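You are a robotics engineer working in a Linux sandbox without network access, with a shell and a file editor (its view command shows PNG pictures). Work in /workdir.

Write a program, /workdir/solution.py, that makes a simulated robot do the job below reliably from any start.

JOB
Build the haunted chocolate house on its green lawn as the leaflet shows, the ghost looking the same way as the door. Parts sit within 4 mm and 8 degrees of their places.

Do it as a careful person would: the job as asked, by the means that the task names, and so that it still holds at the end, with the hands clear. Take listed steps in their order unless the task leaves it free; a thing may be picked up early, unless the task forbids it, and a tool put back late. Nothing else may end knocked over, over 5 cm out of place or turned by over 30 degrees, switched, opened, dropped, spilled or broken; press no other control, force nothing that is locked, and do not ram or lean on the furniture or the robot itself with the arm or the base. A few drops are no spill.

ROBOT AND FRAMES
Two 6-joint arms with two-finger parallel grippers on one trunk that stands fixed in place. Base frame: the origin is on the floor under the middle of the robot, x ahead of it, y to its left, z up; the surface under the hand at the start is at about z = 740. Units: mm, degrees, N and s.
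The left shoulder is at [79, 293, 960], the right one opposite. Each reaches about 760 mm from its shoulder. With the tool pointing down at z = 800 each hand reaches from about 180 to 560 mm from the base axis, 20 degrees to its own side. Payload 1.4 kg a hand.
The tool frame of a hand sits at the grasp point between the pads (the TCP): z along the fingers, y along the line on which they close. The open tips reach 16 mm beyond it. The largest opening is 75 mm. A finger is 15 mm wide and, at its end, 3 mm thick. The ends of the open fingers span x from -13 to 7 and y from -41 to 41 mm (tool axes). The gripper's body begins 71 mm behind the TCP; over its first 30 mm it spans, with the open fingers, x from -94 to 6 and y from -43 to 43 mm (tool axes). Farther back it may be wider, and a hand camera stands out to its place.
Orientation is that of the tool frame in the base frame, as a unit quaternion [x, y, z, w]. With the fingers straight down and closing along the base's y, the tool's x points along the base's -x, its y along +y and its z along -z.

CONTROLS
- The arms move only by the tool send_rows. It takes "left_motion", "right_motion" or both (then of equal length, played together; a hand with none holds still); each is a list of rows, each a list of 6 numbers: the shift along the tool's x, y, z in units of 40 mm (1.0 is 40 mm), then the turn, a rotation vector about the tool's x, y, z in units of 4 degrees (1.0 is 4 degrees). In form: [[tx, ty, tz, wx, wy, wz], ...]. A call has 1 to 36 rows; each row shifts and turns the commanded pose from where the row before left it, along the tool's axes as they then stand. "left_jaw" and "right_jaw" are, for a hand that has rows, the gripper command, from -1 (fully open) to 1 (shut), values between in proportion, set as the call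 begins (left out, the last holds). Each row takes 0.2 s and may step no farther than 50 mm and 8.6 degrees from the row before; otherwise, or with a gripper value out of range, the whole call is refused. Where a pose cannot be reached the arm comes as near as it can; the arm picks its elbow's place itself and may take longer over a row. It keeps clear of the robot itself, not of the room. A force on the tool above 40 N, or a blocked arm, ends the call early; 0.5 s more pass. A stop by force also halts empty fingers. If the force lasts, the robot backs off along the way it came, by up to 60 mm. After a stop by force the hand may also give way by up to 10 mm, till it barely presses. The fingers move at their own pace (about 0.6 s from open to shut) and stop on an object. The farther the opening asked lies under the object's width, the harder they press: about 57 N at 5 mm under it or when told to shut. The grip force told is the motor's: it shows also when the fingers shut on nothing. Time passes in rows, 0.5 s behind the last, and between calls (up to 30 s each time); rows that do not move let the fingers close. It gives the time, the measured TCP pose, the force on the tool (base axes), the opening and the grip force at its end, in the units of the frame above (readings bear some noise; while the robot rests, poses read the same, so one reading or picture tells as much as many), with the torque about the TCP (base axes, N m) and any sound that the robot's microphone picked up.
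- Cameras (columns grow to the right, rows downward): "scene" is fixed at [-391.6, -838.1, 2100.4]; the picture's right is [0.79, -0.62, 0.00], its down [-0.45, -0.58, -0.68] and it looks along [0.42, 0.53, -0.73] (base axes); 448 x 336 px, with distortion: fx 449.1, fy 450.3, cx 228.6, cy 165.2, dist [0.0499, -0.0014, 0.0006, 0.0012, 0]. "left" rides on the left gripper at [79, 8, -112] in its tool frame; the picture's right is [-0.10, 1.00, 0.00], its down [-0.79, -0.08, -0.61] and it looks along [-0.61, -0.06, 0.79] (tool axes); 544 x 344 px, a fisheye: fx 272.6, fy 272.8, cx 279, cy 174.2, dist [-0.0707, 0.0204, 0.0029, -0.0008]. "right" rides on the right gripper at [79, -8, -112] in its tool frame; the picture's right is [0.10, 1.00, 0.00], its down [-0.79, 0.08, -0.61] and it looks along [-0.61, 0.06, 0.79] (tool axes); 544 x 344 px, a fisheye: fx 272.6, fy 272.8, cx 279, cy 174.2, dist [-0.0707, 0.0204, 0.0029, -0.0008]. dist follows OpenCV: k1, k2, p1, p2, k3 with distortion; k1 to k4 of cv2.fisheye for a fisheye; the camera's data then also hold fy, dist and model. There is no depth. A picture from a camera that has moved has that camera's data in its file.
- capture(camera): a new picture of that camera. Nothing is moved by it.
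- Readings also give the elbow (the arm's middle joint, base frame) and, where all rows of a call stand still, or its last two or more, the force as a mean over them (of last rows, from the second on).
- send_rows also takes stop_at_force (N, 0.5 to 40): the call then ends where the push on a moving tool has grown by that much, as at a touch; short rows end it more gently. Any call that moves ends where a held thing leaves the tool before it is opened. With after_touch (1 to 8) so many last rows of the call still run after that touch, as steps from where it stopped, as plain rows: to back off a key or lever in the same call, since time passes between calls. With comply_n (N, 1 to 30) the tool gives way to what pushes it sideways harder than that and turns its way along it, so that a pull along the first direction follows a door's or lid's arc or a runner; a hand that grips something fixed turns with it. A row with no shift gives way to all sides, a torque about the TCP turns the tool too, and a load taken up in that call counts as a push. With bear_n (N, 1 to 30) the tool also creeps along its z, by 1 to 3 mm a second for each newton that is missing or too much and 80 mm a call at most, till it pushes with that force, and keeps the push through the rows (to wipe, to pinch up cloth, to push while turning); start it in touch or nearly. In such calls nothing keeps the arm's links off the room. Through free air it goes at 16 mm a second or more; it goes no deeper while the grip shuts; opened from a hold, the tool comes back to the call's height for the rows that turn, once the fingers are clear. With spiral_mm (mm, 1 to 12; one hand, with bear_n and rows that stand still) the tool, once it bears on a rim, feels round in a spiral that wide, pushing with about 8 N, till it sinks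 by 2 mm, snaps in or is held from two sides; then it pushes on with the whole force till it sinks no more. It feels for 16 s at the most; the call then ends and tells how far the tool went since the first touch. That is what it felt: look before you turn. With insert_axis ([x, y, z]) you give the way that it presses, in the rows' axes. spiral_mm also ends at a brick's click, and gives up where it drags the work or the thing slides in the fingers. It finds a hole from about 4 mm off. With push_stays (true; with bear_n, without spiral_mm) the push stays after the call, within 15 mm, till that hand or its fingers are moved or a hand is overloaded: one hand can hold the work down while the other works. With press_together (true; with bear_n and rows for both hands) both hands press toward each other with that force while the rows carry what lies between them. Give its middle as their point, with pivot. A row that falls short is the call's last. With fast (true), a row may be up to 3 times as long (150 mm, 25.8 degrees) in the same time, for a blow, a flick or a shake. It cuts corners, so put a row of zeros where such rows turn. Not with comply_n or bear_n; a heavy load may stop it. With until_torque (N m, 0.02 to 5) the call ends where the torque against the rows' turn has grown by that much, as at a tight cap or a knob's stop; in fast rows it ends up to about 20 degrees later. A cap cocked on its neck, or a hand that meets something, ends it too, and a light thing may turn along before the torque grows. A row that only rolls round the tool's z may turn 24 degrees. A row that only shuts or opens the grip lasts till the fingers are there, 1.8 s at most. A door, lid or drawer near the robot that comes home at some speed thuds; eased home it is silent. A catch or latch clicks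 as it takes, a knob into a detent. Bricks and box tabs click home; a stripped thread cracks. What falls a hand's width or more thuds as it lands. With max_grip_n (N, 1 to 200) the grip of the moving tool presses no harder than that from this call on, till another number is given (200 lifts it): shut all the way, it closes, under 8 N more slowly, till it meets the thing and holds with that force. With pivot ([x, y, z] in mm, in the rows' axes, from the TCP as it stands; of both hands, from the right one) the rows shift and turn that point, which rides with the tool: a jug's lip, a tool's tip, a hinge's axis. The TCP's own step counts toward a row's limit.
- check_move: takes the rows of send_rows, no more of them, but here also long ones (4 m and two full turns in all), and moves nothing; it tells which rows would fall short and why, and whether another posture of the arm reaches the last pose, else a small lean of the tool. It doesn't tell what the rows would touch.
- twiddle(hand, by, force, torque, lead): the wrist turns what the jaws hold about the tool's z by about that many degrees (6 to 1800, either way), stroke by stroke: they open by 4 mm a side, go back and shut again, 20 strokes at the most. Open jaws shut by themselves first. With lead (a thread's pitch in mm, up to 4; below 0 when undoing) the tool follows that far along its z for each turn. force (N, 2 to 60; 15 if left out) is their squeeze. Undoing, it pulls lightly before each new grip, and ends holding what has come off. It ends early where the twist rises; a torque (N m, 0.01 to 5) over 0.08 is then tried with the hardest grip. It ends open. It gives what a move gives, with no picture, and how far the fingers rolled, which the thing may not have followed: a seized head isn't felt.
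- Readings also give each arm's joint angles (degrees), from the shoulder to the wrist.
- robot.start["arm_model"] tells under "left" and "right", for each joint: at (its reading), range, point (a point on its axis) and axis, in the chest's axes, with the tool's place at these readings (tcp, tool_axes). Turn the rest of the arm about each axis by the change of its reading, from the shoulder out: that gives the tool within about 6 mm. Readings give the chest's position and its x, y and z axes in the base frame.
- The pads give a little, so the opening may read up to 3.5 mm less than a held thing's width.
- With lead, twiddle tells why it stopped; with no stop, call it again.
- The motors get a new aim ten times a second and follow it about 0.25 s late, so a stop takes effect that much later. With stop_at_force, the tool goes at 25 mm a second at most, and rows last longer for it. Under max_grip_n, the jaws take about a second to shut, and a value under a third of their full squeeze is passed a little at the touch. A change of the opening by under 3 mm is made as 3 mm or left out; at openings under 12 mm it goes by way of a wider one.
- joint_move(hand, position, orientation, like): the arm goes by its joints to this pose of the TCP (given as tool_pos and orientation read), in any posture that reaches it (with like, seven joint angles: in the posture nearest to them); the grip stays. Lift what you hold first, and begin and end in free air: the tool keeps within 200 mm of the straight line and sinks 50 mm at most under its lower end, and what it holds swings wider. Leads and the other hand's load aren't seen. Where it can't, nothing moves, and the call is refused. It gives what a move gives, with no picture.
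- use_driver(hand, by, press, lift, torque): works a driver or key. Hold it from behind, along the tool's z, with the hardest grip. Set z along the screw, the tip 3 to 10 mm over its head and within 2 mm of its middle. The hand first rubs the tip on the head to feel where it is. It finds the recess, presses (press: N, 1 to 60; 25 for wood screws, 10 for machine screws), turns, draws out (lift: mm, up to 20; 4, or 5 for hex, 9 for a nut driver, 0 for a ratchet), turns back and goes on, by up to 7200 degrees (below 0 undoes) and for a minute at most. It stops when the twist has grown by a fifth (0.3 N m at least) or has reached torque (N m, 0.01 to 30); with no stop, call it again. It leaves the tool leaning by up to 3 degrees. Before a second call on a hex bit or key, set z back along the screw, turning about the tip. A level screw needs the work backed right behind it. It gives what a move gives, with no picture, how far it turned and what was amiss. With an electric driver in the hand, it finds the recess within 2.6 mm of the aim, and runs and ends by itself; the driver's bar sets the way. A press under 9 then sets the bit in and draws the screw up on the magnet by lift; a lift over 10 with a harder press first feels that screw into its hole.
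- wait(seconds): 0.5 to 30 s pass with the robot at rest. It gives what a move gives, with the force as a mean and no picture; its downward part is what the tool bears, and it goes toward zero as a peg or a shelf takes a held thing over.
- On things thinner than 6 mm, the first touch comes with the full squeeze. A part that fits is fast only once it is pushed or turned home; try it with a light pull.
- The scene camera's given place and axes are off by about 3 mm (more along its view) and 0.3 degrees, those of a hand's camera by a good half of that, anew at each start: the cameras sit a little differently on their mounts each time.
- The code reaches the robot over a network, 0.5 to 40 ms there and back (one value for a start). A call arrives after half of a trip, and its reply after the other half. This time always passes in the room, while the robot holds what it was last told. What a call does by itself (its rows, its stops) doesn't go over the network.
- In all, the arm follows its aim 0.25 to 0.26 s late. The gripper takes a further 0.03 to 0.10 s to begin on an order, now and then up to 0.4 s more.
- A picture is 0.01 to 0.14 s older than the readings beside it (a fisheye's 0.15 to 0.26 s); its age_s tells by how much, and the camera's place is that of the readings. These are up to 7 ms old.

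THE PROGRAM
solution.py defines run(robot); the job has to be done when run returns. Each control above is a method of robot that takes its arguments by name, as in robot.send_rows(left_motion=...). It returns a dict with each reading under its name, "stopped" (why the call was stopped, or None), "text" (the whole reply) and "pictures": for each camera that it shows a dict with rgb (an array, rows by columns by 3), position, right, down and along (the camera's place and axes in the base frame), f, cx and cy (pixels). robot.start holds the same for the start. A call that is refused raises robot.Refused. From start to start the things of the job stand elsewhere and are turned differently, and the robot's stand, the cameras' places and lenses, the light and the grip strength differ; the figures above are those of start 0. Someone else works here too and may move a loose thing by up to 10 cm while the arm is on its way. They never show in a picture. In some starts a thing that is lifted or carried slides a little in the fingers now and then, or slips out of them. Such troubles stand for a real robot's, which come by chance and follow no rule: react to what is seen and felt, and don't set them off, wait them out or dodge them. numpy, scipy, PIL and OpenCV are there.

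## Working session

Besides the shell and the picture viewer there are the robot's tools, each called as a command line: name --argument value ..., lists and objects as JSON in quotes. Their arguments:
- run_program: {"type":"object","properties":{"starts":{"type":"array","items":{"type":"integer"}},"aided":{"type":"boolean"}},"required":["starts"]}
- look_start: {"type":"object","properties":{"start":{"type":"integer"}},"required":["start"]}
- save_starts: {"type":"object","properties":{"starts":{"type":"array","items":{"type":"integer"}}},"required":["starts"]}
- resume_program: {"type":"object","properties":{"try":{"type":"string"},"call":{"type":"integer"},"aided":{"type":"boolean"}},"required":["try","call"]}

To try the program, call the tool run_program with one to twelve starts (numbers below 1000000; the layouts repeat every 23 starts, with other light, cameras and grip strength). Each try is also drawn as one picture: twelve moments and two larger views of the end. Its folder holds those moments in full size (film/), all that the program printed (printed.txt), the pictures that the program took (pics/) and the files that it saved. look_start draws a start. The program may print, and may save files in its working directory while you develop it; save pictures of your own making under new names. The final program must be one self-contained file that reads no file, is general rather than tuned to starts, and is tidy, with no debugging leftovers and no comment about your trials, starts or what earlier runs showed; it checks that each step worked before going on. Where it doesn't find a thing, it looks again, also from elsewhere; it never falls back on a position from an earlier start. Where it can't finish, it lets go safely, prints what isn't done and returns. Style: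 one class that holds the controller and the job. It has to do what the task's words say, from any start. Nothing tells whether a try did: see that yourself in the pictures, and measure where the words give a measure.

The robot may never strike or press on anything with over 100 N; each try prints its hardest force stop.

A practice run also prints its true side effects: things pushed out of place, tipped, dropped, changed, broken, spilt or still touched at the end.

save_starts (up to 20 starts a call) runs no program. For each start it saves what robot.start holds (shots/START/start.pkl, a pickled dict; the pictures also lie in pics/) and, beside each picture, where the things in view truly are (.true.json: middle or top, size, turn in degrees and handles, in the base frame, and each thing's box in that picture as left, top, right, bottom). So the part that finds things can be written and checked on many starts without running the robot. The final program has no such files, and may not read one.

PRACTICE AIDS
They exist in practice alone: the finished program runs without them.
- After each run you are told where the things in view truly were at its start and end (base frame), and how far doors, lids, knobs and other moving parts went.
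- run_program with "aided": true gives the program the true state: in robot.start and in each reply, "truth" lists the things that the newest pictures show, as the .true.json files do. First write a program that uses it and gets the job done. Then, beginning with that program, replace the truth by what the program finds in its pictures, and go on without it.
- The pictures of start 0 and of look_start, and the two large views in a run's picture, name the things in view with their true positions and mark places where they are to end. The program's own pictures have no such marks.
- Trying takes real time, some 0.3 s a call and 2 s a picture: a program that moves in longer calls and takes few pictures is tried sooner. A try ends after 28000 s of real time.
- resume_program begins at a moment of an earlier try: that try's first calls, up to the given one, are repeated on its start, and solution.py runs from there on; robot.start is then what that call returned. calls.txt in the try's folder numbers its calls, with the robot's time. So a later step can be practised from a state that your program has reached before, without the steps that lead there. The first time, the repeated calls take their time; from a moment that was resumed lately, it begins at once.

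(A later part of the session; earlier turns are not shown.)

View /tmp/m.png

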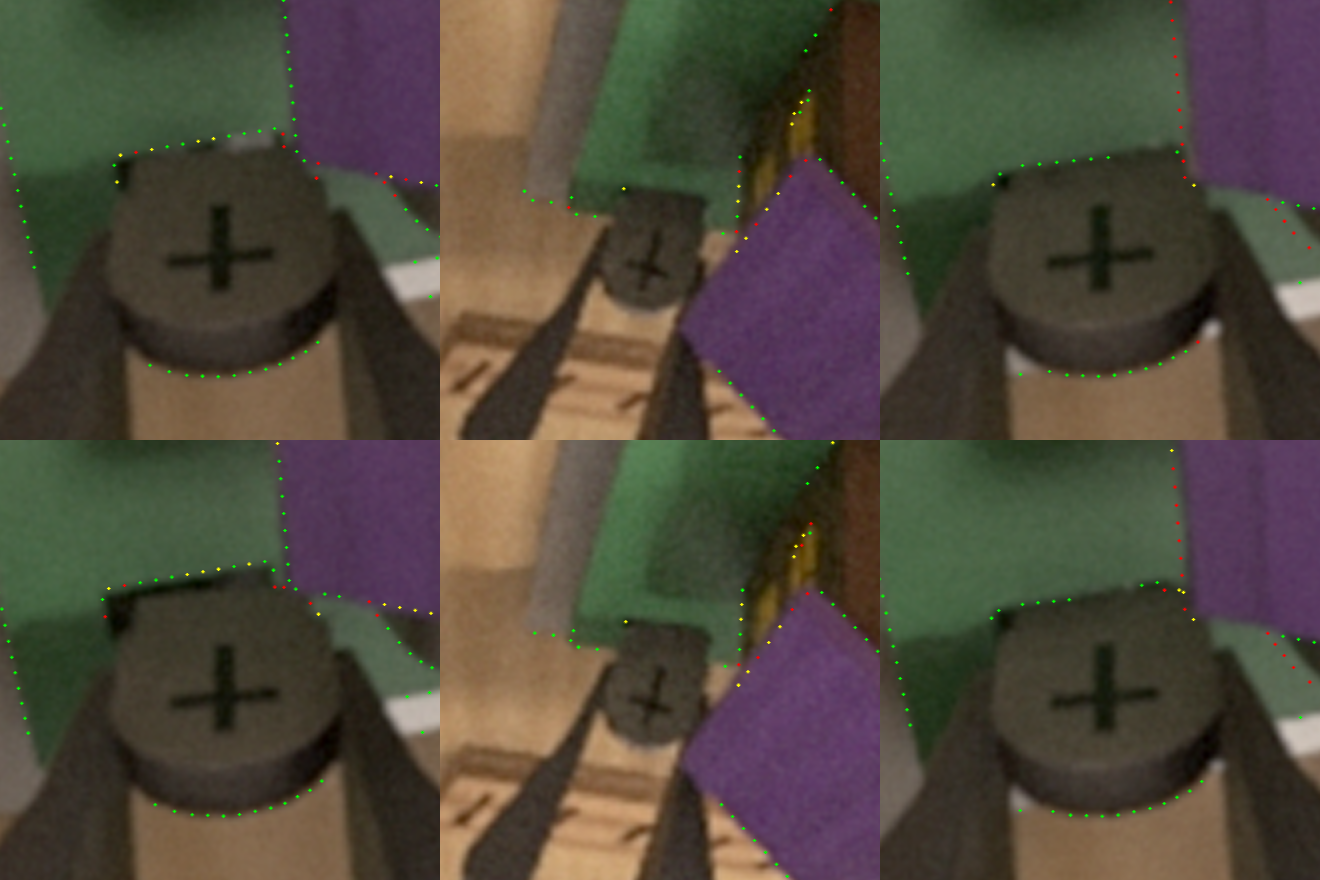

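```bash
cd /workdir && ls src && wc src/*.py && cp -r src old/src_c12 && cat src/p1.py
```

```text
dev.py
p1.py
p2.py
p3.py
p4.py
   231   1029   9801 src/dev.py
   494   3198  24822 src/p1.py
   686   4847  40654 src/p2.py
   527   3759  32825 src/p3.py
   592   3397  31096 src/p4.py
  2530  16230 139198 total
"""Builds the haunted chocolate house on its lawn.

The hand cameras match outlines of the parts' models to their pictures. One Kalman filter
keeps the places of all things together with the errors of both arms, so that a held part
and its hole are known relative to each other. Units: mm, degrees, N.
"""
import functools
import itertools
from types import SimpleNamespace as Record

import cv2
import numpy as np
from scipy import ndimage
from scipy.interpolate import BPoly
from scipy.spatial import ConvexHull
from scipy.spatial.transform import Rotation

# ---------------------------------------------------------------- poses

X, Y, Z = range(3)
TABLE, OPEN = 740.0, 75.0
DOWN = np.diag([-1.0, 1.0, -1.0, 1.0])


def turn(axis, degrees):
    angle = np.radians(degrees)
    pose = np.tile(np.eye(4), np.shape(angle) + (1, 1))
    i, j = (axis + 1) % 3, (axis + 2) % 3
    pose[..., i, i] = pose[..., j, j] = np.cos(angle)
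    pose[..., j, i] = np.sin(angle)
    pose[..., i, j] = -np.sin(angle)
    return pose


def shift(x=0.0, y=0.0, z=0.0):
    pose = np.eye(4)
    pose[:3, 3] = x, y, z
    return pose


def as_pose(step):
    """The pose made by a shift and a rotation vector (six numbers)."""
    pose = shift(*step[:3])
    pose[:3, :3] = Rotation.from_rotvec(step[3:], degrees=True).as_matrix()
    return pose


def as_step(pose):
    return np.r_[pose[:3, 3], Rotation.from_matrix(pose[:3, :3]).as_rotvec(degrees=True)]


def between(start, end):
    """The end pose in the start pose's frame."""
    return np.linalg.inv(start) @ end


def apply(pose, points):
    return points @ np.swapaxes(pose[..., :3, :3], -1, -2) + pose[..., None, :3, 3]


def adjoint(pose):
    """Carries a small step from a pose's own frame into the frame that it is given in."""
    matrix = np.zeros((6, 6))
    matrix[:3, :3] = matrix[3:, 3:] = pose[:3, :3]
    matrix[:3, 3:] = np.radians(np.cross(pose[:3, 3], pose[:3, :3].T).T)
    return matrix


def length(vectors):
    return np.linalg.norm(vectors, axis=-1)


def unit(vectors):
    return vectors / (length(vectors)[..., None] + 1e-12)


# ---------------------------------------------------------------- arms

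SIDE = {'left': 1.0, 'right': -1.0}
OTHER = {'left': 'right', 'right': 'left'}
LOWER = np.array([-148.0, -88.0, 24.0, -88.0, 2.0, -118.0])
UPPER = np.array([173.0, 118.0, 175.0, 88.0, 178.0, 118.0])
JOINT_AXES = (Z, Y, Y, Y, X, Z)
UPPER_ARM, FOREARM, WRIST = 264.0, (245.0, 60.0), 74.0
WRIST_TO_TOOL = shift(-44.0, 0.0, -166.3) @ DOWN
CAMERA_PLACE = np.array([79.0, 7.7, -112.4])


def joint_signs(hand):
    return np.array([-SIDE[hand], 1, 1, 1, SIDE[hand], SIDE[hand]])


def arm_frames(hand, joints):
    """The frames of the six joints and of the tool."""
    angles = (np.asarray(joints) - [0, 0, 90, 90, 90, 0]) * joint_signs(hand)
    links = (shift(60, 300 * SIDE[hand], 960), shift(20), shift(z=UPPER_ARM),
             shift(FOREARM[0], 0, FOREARM[1]), shift(z=-WRIST), np.eye(4))
    frames = [np.eye(4)]
    for k, (link, axis) in enumerate(zip(links, JOINT_AXES)):
        frames.append(frames[-1] @ link @ turn(axis, angles[..., k]))
    return frames[1:] + [frames[-1] @ WRIST_TO_TOOL]


def arm_joints(hand, tool):
    """The joint angles for tool poses, elbow up; NaN beyond reach."""
    side = SIDE[hand]
    wrist = tool @ np.linalg.inv(WRIST_TO_TOOL)
    x, y, z = np.moveaxis(wrist[..., :3, 3] - [60, 300 * side, 960], -1, 0)
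    heading = np.degrees(np.arctan2(y, x))
    local = turn(Z, -heading) @ wrist
    swing = np.degrees(np.arcsin(np.clip(-local[..., 1, 2], -1, 1)))
    pitch = np.arctan2(local[..., 0, 2], local[..., 2, 2])
    roll = np.degrees(np.arctan2(local[..., 1, 0], local[..., 1, 1]))
    out, up = np.hypot(x, y) - 20 + WRIST * np.sin(pitch), z + WRIST * np.cos(pitch)
    a, b, c = UPPER_ARM, np.hypot(*FOREARM), np.hypot(out, up)
    with np.errstate(invalid='ignore'):
        shoulder = np.degrees(np.arctan2(out, up) - np.arccos((a * a + c * c - b * b) / (2 * a * c)))
        elbow = np.degrees(np.arccos((c * c - a * a - b * b) / (2 * a * b)) + np.arctan2(*FOREARM[::-1]))
    return np.stack([-side * heading, shoulder, elbow, np.degrees(pitch) - shoulder - elbow + 180,
                     90 + side * swing, side * roll], -1)


def joint_room(joints):
    """Degrees left to the nearest joint limit; negative beyond reach.

    A stretched arm bends its wrist less far, and the wrist has to stay in front of the shoulder's upright axis.
    """
    upper, fore, hand = np.moveaxis(np.radians(np.cumsum(joints[..., 1:4], -1)), -1, 0)
    out = 20 + UPPER_ARM * np.sin(upper) + FOREARM[0] * np.sin(fore) - FOREARM[1] * np.cos(fore) + WRIST * np.sin(hand)
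    room = np.minimum(74 + 0.21 * joints[..., 2] - joints[..., 3], (out - 40) / 4)
    return np.nan_to_num(np.minimum(np.minimum(joints - LOWER, UPPER - joints).min(-1), room), nan=-99.0)


# ---------------------------------------------------------------- pictures

# A shade is a brightness, red over green and blue over green, as logarithms less the table's.
# Each colour runs from its shade in the dark to its shade in the light, with a spread about that line.
COLOURS = {
    'table': ((-0.70, 0.04, -0.03), (0.08, -0.01, 0.01), (0.12, 0.025, 0.04)),
    'wood': ((-1.05, 0.14, -0.15), (-0.15, 0.05, 0.04), (0.15, 0.03, 0.06)),
    'green': ((-1.25, -0.70, -0.20), (-0.40, -0.60, 0.02), (0.17, 0.075, 0.06)),
    'moss': ((-1.90, -0.65, -0.25), (-1.20, -0.72, -0.20), (0.25, 0.14, 0.14)),
    'hole': ((-1.65, -0.62, -0.16), (-0.55, -0.16, 0.27), (0.42, 0.10, 0.09)),
    'grey': ((-1.40, 0.05, -0.04), (-0.10, -0.21, 0.33), (0.36, 0.045, 0.055)),
    'brown': ((-1.90, 0.30, -0.25), (-0.70, 0.06, 0.20), (0.22, 0.07, 0.13)),
    'yellow': ((-1.60, 0.18, -1.00), (-0.55, 0.06, -1.05), (0.20, 0.06, 0.24)),
    'orange': ((-1.30, 0.56, -1.05), (-0.18, 0.36, -0.22), (0.18, 0.05, 0.15)),
    'purple': ((-0.92, 0.23, 0.88), (-0.22, 0.02, 0.70), (0.20, 0.06, 0.16)),
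    'cream': ((-0.55, -0.01, 0.03), (0.32, -0.14, 0.23), (0.14, 0.025, 0.035)),
    'paper': ((-0.15, -0.15, 0.27), (0.35, -0.17, 0.30), (0.12, 0.025, 0.035)),
    'black': ((-1.70, -0.08, 0.18), (-0.85, -0.16, 0.31), (0.20, 0.045, 0.08)),
}
COLOUR = {name: index for index, name in enumerate(COLOURS)}
DARK, LIGHT, BLUR = np.array(list(COLOURS.values()), np.float32).transpose(1, 0, 2)
COLOUR_VOLUME = BLUR.prod(1) * (1 + length((LIGHT - DARK) / BLUR) / 2.5)
TO_SHADES = np.array([[1 / 3, 1, 0], [1 / 3, -1, -1], [1 / 3, 0, 1]], np.float32)
# What the lawn's green light, or the hand's shadow, may add to a shade.
TINTS = np.array([(0, 0, 0), (0, -0.22, -0.03), (0, -0.44, -0.06), (-0.55, 0, 0)], np.float32)
CONTRAST = np.array([0.25, 0.07, 0.10], np.float32)


def shades(rgb):
    return np.log(rgb + 6.0) @ TO_SHADES


def likeness(shade, colour):
    """From 1 for a colour's own shades down to 0 far from them."""
    offset, run = (shade - DARK[colour]) / BLUR[colour], (LIGHT[colour] - DARK[colour]) / BLUR[colour]
    share = (np.einsum('...k,...k', offset, run) / (run * run).sum(-1)).clip(0, 1)
    offset = offset - share[..., None] * run
    return 1 / (1 + np.einsum('...k,...k', offset, offset) / 12)


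def bend(lens, angle):
    k, square = lens['dist'], angle * angle
    return 1 + square * (k[0] + square * (k[1] + square * (k[2] + square * k[3])))


def to_pixels(lens, points):
    radius = np.hypot(points[..., 0], points[..., 1]) + 1e-9
    angle = np.minimum(np.arctan2(radius, points[..., 2]), 1.6)
    scale = (angle * bend(lens, angle) / radius)[..., None]
    return points[..., :2] * scale * (lens['f'], lens['fy']) + (lens['cx'], lens['cy'])


def to_rays(lens, pixels):
    flat = (pixels - (lens['cx'], lens['cy'])) / (lens['f'], lens['fy'])
    angle = radius = length(flat)
    for _ in range(4):
        angle = radius / bend(lens, angle)
    return np.concatenate([unit(flat) * np.sin(angle)[..., None], np.cos(angle)[..., None]], -1)


def sample(image, pixels):
    """An image's values at a table of pixels."""
    return np.concatenate([cv2.remap(image, rows, None, cv2.INTER_LINEAR, borderMode=cv2.BORDER_REPLICATE)
                           for rows in np.array_split(pixels.astype(np.float32), len(pixels) // 30000 + 1)])


# ---------------------------------------------------------------- models of the things

def box(xs, ys, zs):
    return np.array(list(itertools.product(xs, ys, zs)), float)


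def plate(outline, front=-4.0, back=4.0, x=0.0):
    """An upright plate from the right half of its outline (x, z)."""
    return np.array([(x + side * u, y, z) for u, z in outline for side in (-1, 1) for y in (front, back)], float)


def lathe(profile, x=0.0, y=0.0, sides=20):
    """A round body from its profile (radius, z)."""
    angles = np.arange(sides) * 2 * np.pi / sides
    grow = 1 + (np.pi / sides) ** 2 / 3
    return np.array([(x + r * grow * np.cos(a), y + r * grow * np.sin(a), z) for r, z in profile for a in angles])


def arc(radius, z, angles=(0, 22.5, 45, 67.5, 90), height=None):
    return [(radius * np.cos(a), z + (height or radius) * np.sin(a)) for a in np.radians(angles)]


def model(*bodies, marks=()):
    """Joins convex bodies and flat marks on them, each given as (corners, colour)."""
    planes, firsts, edges, faces, owners = [], [], [], [], []
    pieces = list(bodies) + list(marks)
    for index, (corners, _) in enumerate(pieces):
        hull = ConvexHull(corners)
        own, face = np.unique(np.round(hull.equations, 5), axis=0, return_inverse=True)
        face = face.ravel() + len(planes)
        firsts.append(len(planes))
        planes.extend(own)
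        for i, k in itertools.product(range(len(face)), range(3)):
            if face[i] < face[hull.neighbors[i, k]]:
                edges.append(corners[np.delete(hull.simplices[i], k)])
                faces.append((face[i], face[hull.neighbors[i, k]]))
                owners.append(index)
    corners = np.vstack([corners for corners, _ in bodies])
    middle = (corners.min(0) + corners.max(0)) / 2
    planes, edges, faces = np.array(planes), np.array(edges), np.array(faces)
    across = length(np.abs(edges[:, 1] - edges[:, 0]) - [0, 8, 0]) < 0.01
    centred = np.c_[planes[:, :3], planes @ np.r_[middle, 1]].astype(np.float32)
    return Record(walls=np.split(centred, firsts[1:])[:len(bodies)], half=(corners.max(0) - middle).astype(np.float32),
                  planes=planes, firsts=firsts, edges=edges, faces=faces, owners=np.array(owners),
                  sharp=across & (planes[faces, :3].prod(1).sum(1) < 0.85), thin=np.ptp(corners, axis=0).argmin(),
                  colours=np.array([COLOUR[colour] for _, colour in pieces]), bodies=len(bodies), pieces=pieces,
                  corners=corners, middle=middle, radius=length(corners - middle).max())


def slot(x, y, size_x, size_y, top):
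    return box((x - size_x / 2, x + size_x / 2), (y - size_y / 2, y + size_y / 2), (top - 0.1, top + 0.02)), 'hole'


def socket(x, y, radius):
    return lathe([(radius, 15.9), (radius, 16.02)], x, y), 'hole'


def window(x, sill, top):
    return plate([(9.2, sill)] + arc(9.2, top - 9), -4.9, 4.9, x), 'yellow'


def gripper_bodies(gap, grow=0.0):
    """The gripper's body and its fingers in the tool frame, the two tips last, grown on their outer sides."""
    sections = ((-68, -95, 10, 24), (-49, -95, 9, 19), (-38, -62, 9, 14), (-15, -36, 8, 6), (16 + grow, -8, 7, 3))
    bodies = [box((-95, 6 + 4 * grow), (-43 - grow, 43 + grow), (-106, -70 + 3 * grow))]
    for pair, side in itertools.product(zip(sections, sections[1:]), (-1, 1)):
        bodies.append(np.vstack([box((back, front + grow), side * (gap / 2 + np.array([0, thick + grow])), [z])
                                 for z, back, front, thick in pair]))
    return bodies


def dark(bodies):
    return model(*[(body, 'black') for body in bodies])


@functools.lru_cache(maxsize=None)
def gripper(gap):
    return dark(gripper_bodies(gap, 2.0))


def tab(half_width, colour='brown'):
    return plate([(half_width, 0), (half_width, 10)]), colour


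def peg(radius, colour, height=10.0):
    return lathe([(radius, 0), (radius, height)]), colour


def roof_slope(side):
    outline = [(0, 58.7), (0, 65.5), (68, 3.7), (64.6, 0)]
    return np.array([(side * x, y, z) for x, z in outline for y in (-56, 56)], float), 'purple'


def at_tower_windows(points):
    return np.abs(points[:, 2:] - (51, 91)).min(1) < 10


GABLE = (plate([(55, 9.5), (55, 68), (0, 118)]), 'brown'), tab(40)
MODELS = {
    'lawn': model(
        (box((-140, 140), (-100, 100), (0, 6)), 'grey'), (box((-125, 125), (-85, 85), (6, 15.98)), 'moss'),
        marks=[(box((-125, 125), (-85, 85), (15.9, 16)), 'green'),
               slot(-25, 63, 81, 9, 16), slot(-25, -19, 81, 9, 16), slot(-76, 22, 9, 53, 16), slot(26, 22, 9, 53, 16),
               slot(-96, -60, 27, 9, 16), slot(-54, -60, 27, 9, 16),
               socket(88, -48, 14.5), socket(28, -56, 11.5), socket(80, 32, 20.5)]),
    'block': model((box((-65, 65), (-115, 115), (0, 18)), 'wood')),
    'leaflet': model((np.vstack([plate([(210, 0)], -96.5, -94), plate([(210, 265)], 94, 96.5)]), 'paper')),
    'side wall': model((plate([(36, 9.5), (36, 64)]), 'brown'), tab(26),
                       marks=[window(-16, 25, 52), window(16, 25, 52)]),
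    'moon gable': model(*GABLE, marks=[(plate(arc(20, 64, range(-90, 91, 18)), -4.6, 4.6), 'cream')]),
    'door gable': model(*GABLE, marks=[window(-35.5, 31, 56), window(35.5, 31, 56), window(0, 69, 92),
                                       (plate([(14, 11)] + arc(14, 38), -6.6, -4), 'orange')]),
    'tombstone': model((plate([(15, 9.5)] + arc(15, 29)), 'grey'), tab(13, 'grey')),
    'roof': model(roof_slope(-1), roof_slope(1), (box((-9.6, 9.6), (-9.6, 9.6), (59, 91.8)), 'brown')),
    'tower': model((lathe([(19.9, 0), (19.9, 118)]), 'brown')),
    'spire': model((lathe([(22.8, 9), (22.8, 19), (1.6, 64.5)]), 'purple'), peg(13.5, 'purple', 9)),
    'ghost': model((lathe([(16.8, 9.5), (15, 20)]), 'cream'),
                   (lathe([(15, 20)] + arc(13.6, 43, height=15)), 'cream'), peg(14, 'cream')),
    'pumpkin': model((lathe([(12.5, 10), (17.4, 14), (19.6, 20), (19.6, 26), (16.6, 33.8), (9.5, 38.5)]), 'orange'),
                     peg(10.8, 'orange'), (lathe([(2.9, 38), (2.7, 45.6)], sides=8), 'green')),
    'fingertips': dark([tip - [0.7, 0, 1.5] for tip in gripper_bodies(OPEN)[-2:]]),
}


@functools.lru_cache(maxsize=None)
def surface(kind, count=200):
    """Points spread over a thing's surface, densely on the pumpkin's stem, with their outward normals and colours."""
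    shape, hulls = MODELS[kind], [ConvexHull(corners) for corners, _ in MODELS[kind].pieces[:MODELS[kind].bodies]]
    triangles = np.vstack([hull.points[hull.simplices] for hull in hulls])
    colours = np.repeat(shape.colours[:shape.bodies], [len(hull.simplices) for hull in hulls])
    areas = length(np.cross(triangles[:, 1] - triangles[:, 0], triangles[:, 2] - triangles[:, 0]))
    areas = np.cumsum(areas * np.where(colours == COLOUR['green'], 8, 1))
    chosen = np.searchsorted(areas, (np.arange(count) + 0.5) / count * areas[-1])
    points = (np.random.default_rng(0).dirichlet((1, 1, 1), count)[..., None] * triangles[chosen]).sum(1)
    normals = np.vstack([hull.equations[:, :3] for hull in hulls])[chosen]
    covers = np.maximum.reduceat((points + 0.3 * normals) @ shape.planes[:, :3].T + shape.planes[:, 3], shape.firsts, 1) < 0
    colours = np.where(covers.any(1), shape.colours[covers.argmax(1)], colours[chosen])
    colours[(kind == 'tower') & at_tower_windows(points)] = COLOUR['yellow']
    bare = ~covers[:, :shape.bodies].any(1)
    return points[bare].astype(np.float32), normals[bare].astype(np.float32), colours[bare]


def first_hits(shape, pose, rays):
    """How far rays from the origin run till they meet a model at a pose, and the piece that they meet."""
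    depth, piece = np.full(len(rays), np.inf), np.zeros(len(rays), int)
    middle = apply(pose, shape.middle)[0]
    near = np.flatnonzero(length(middle - np.maximum(rays @ middle, 0)[:, None] * rays) < shape.radius + 1)
    if len(near):
        normals = shape.planes[:, :3] @ pose[:3, :3].T
        rate = rays[near] @ normals.T + 1e-12
        reach = (normals @ pose[:3, 3] - shape.planes[:, 3]) / rate
        enter = np.maximum.reduceat(np.where(rate < 0, reach, 0.0), shape.firsts, axis=1)
        leave = np.minimum.reduceat(np.where(rate > 0, reach, np.inf), shape.firsts, axis=1)
        enter[enter >= leave] = np.inf
        depth[near], piece[near] = enter.min(1), enter.argmin(1)
    return depth, piece


def contour(shape, pose, lens, spacing=4.0):
    """Points on the outlines of a model's pieces and on a plate's corners, with their pixels and outward normals."""
    eye = np.linalg.inv(pose)[:, 3]
    sight = unit(eye[:3] - shape.edges.mean(1))
    slant = (shape.planes[shape.faces, :3] * sight[:, None]).sum(-1)
    crease = shape.sharp & (slant > 0.08).all(1)
    glancing = ((np.abs(shape.planes[shape.faces, Y]) > 0.999) & (slant > 0.01) & (slant < 0.14)).any(1)
    glancing |= (shape.owners >= shape.bodies) & (np.abs(sight[:, shape.thin]) < 0.25)
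    shown = np.flatnonzero(((slant.prod(1) < 0) | crease) & ~glancing)
    ends = to_pixels(lens, apply(pose, shape.edges[shown]))
    counts = np.minimum(length(ends[:, 1] - ends[:, 0]) / spacing * np.where(shape.sharp[shown], 2, 1), 60)
    counts = np.diff(np.floor(np.r_[0.5, 0.5 + np.cumsum(counts)])).astype(int)
    edge = np.repeat(shown, counts)
    share = (np.arange(len(edge)) - np.repeat(np.cumsum(counts) - counts, counts) + 0.5) / np.repeat(counts, counts)
    share = np.where(shape.sharp[edge], 0.12 + 0.76 * share, share)
    along = shape.edges[edge, 1] - shape.edges[edge, 0]
    points = shape.edges[edge, 0] + share[:, None] * along
    outward = unit(shape.planes[shape.faces[edge], :3].sum(1))
    pixels, ahead, outside = to_pixels(lens, apply(pose, np.stack([points, points + 0.05 * unit(along),
                                                                   points + 0.05 * outward])))
    normals = unit(ahead - pixels)[:, ::-1] * [1, -1]
    normals *= np.where(((outside - pixels) * normals).sum(1) < 0, -1, 1)[:, None]
    return points, pixels, normals, shape.owners[edge], crease[edge]


def pixel_rates(lens, pose, points):
    """How the points' pixels move with a small step of their frame: points by 2 by 6."""
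    moved = np.stack([pose @ as_pose(step) for step in 0.02 * np.eye(6)])
    return (to_pixels(lens, apply(moved, points)) - to_pixels(lens, apply(pose, points))).transpose(1, 2, 0) / 0.02


def find_edges(view, pixels, normals, inner, outer, reach):
    """Searches along the normals for the step from the inner to the outer colour (-1: any other).

    Returns how far out it lies and how well it shows, from 0 to 1.
    """
    offsets = np.arange(-reach - 2, reach + 2.1, 0.5)
    line = pixels[:, None] + offsets[:, None] * normals[:, None]
    across = (normals[:, ::-1] * [1, -1])[:, None]
    rgb = sum(sample(view.rgb, line + side * across) for side in (-1, 0, 1)) / 3
    shade = shades(rgb) - view.table
    inside, outside = shade[:, :-8], shade[:, 8:]
    step = (shade[:, 2:-6] - shade[:, 6:-2]) / CONTRAST
    fits_inside, fits_outside = (np.max([likeness(side - tint, colour[:, None]) for tint in TINTS], 0)
                                 for side, colour in ((inside, inner), (outside, outer)))
    fits_outside = np.where(outer[:, None] >= 0, fits_outside ** 2, 1 - 0.8 * likeness(outside, inner[:, None]) ** 3)
    strength = np.maximum((step * unit((inside - outside) / CONTRAST)).sum(-1), 0)
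    peak = np.zeros(strength.shape, bool)
    peak[:, 1:-1] = (strength[:, 1:-1] >= strength[:, :-2]) & (strength[:, 1:-1] > strength[:, 2:])
    quality = peak * fits_inside ** 2 * fits_outside * strength ** 2 / (strength ** 2 + 1.0)
    best = (quality * np.exp(-0.4 * (offsets[4:-4] / reach) ** 2)).argmax(1)
    rows = np.arange(len(best))
    window = rgb[rows[:, None], best[:, None] + np.arange(9)]
    direction = (step[rows, best] / CONTRAST) @ TO_SHADES.T / (window.mean(1) + 6)
    slope = np.maximum(-np.diff((window * direction[:, None]).sum(-1)), 0) ** 2 + 1e-12
    return offsets[best + 4] + slope @ np.arange(-1.75, 2, 0.5) / slope.sum(1), quality[rows, best]


# ---------------------------------------------------------------- clearances

def skin(corners, spacing):
    """Points all over a convex body, on its edges first."""
    shape = dark([corners])
    points = [np.linspace(a, b, int(2 * length(b - a) / spacing) + 2) for a, b in shape.edges]
    for a, b, c in corners[ConvexHull(corners).simplices]:
        count = int(2 * max(length(b - a), length(c - a)) / spacing) + 1
        points.append(a + np.array([(i, j) for i in range(count) for j in range(count - i)]) @ [b - a, c - a] / count)
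    points = np.vstack(points)
    return np.vstack([corners, points[np.unique(points // spacing, axis=0, return_index=True)[1]]])


def hand_balls():
    """Balls that cover the shut hand: middle, radius, and which way each goes as the fingers open."""
    balls = [(-44, 0, z, 30, 0) for z in (-120, -150, -180)] + [(x, 0, -126, 12, 0) for x in (0, 20, 40, 60)]
    balls += [(*corner, 11, 0) for corner in box((77, 93), (-13, 13), (-130, -115))]
    for index, body in enumerate(gripper_bodies(0.0)):
        side = np.sign(body[:, 1].mean()) if index else 0
        balls += [(*point, 0, side) for point in skin(body, 7 if body[:, 2].max() > 0 else 12)]
    return np.array(balls)


HAND = hand_balls()
HAND_BACK = HAND[HAND[:, 3] > 0]
SKINS = {kind: np.vstack([skin(corners, 10) for corners, _ in shape.pieces[:shape.bodies]])
         for kind, shape in MODELS.items() if kind != 'leaflet'}
# The robot's slab, its mast and the feet of its arms.
ROBOT_TRUNK = dark([box((-80, 165), (-440, 440), (795, 868)), box((-80, -12), (-35, 35), (868, 1400)),
                    *(lathe([(52, 868), (52, 1020)], 60, y, 8) for y in (-300, 300))])
LEAFLET_SPACE = dark([np.vstack([plate([(250, 0)], -100, 130), plate([(250, 270)], 92, 130)])])
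UNSEEN_SPACE = dark([box((150, 900), (-700, 800), (TABLE, 875))])
# From the table's near edge: the drop before it, and the back corners, which hold other people's things.
DROP = dark([box((-400, 0), (-700, 800), (TABLE - 200, TABLE + 200))])
BACK_CORNERS = dark([box((495, 800), (-800, -385), (TABLE, 835)), box((500, 800), (560, 900), (TABLE, 905))])
# The upper arm, the forearm, the wrist and the back of the hand, by the numbers of their frames.
LINKS = {1: dark([box((-50, 50), (-55, 55), (-40, 300))]), 2: dark([box((-45, 290), (-50, 50), (-45, 105))]),
         3: dark([box((-45, 80), (-45, 45), (-120, 40))]),
         6: dark([box((-78, -10), (-34, 34), (-215, -100)), box((-10, 105), (-26, 26), (-145, -105))])}
GRIPPER_BODY = dark(gripper_bodies(0.0)[:1])
UNSEEN_LEAFLET = dark([box((640, 1000), (-700, 800), (TABLE, 1010))])
WORK_AREA = (150, 800), (-470, 640)
FAR, NO_LOAD = 70.0, np.zeros((0, 3))


def distances(obstacles, points):
    """How far points lie from the nearest obstacle (a model with its pose), up to FAR."""
    columns = np.ascontiguousarray(points.reshape(-1, 3).T, np.float32)
    nearest = np.full(columns.shape[1], FAR, np.float32)
    low, high = columns.min(1), columns.max(1)
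    for shape, pose in obstacles:
        middle = apply(pose, shape.middle)[0]
        if length(middle - middle.clip(low, high)) < shape.radius + FAR:
            local = pose[:3, :3].T.astype(np.float32) @ (columns - middle[:, None].astype(np.float32))
            near = np.flatnonzero((np.abs(local) < shape.half[:, None] + FAR).all(0))
            local = local[:, near]
            for planes in shape.walls:
                nearest[near] = np.minimum(nearest[near], (planes[:, :3] @ local + planes[:, 3:]).max(0))
    return nearest.reshape(points.shape[:-1])


def grown(obstacles, margin):
    """Obstacles that count as so much larger on all sides."""
    return [(Record(**dict(vars(shape), walls=[planes - np.float32([0, 0, 0, margin]) for planes in shape.walls])), pose)
            for shape, pose in obstacles]


def hand_room(tools, gap, obstacles, load=NO_LOAD, floor=True):
    """The room that the table and the obstacles leave about a hand and its load at each of these poses."""
    points = apply(tools, np.vstack([HAND[:, :3] + HAND[:, 4:] * [0, gap / 2, 0], load]))
    room = np.minimum(distances(obstacles, points), points[..., 2] - TABLE * floor)
    return (room - np.r_[HAND[:, 3], np.zeros(len(load))]).min(-1)


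def rim(shape):
    """Points about 15 mm apart round a model's foot."""
    x, y, _ = shape.corners.max(0)
    corners = np.array([(x, y, 0), (-x, y, 0), (-x, -y, 0), (x, -y, 0), (x, y, 0)])
    return np.vstack([np.linspace(a, b, int(length(b - a) / 15) + 2)[1:] for a, b in zip(corners, corners[1:])])
```

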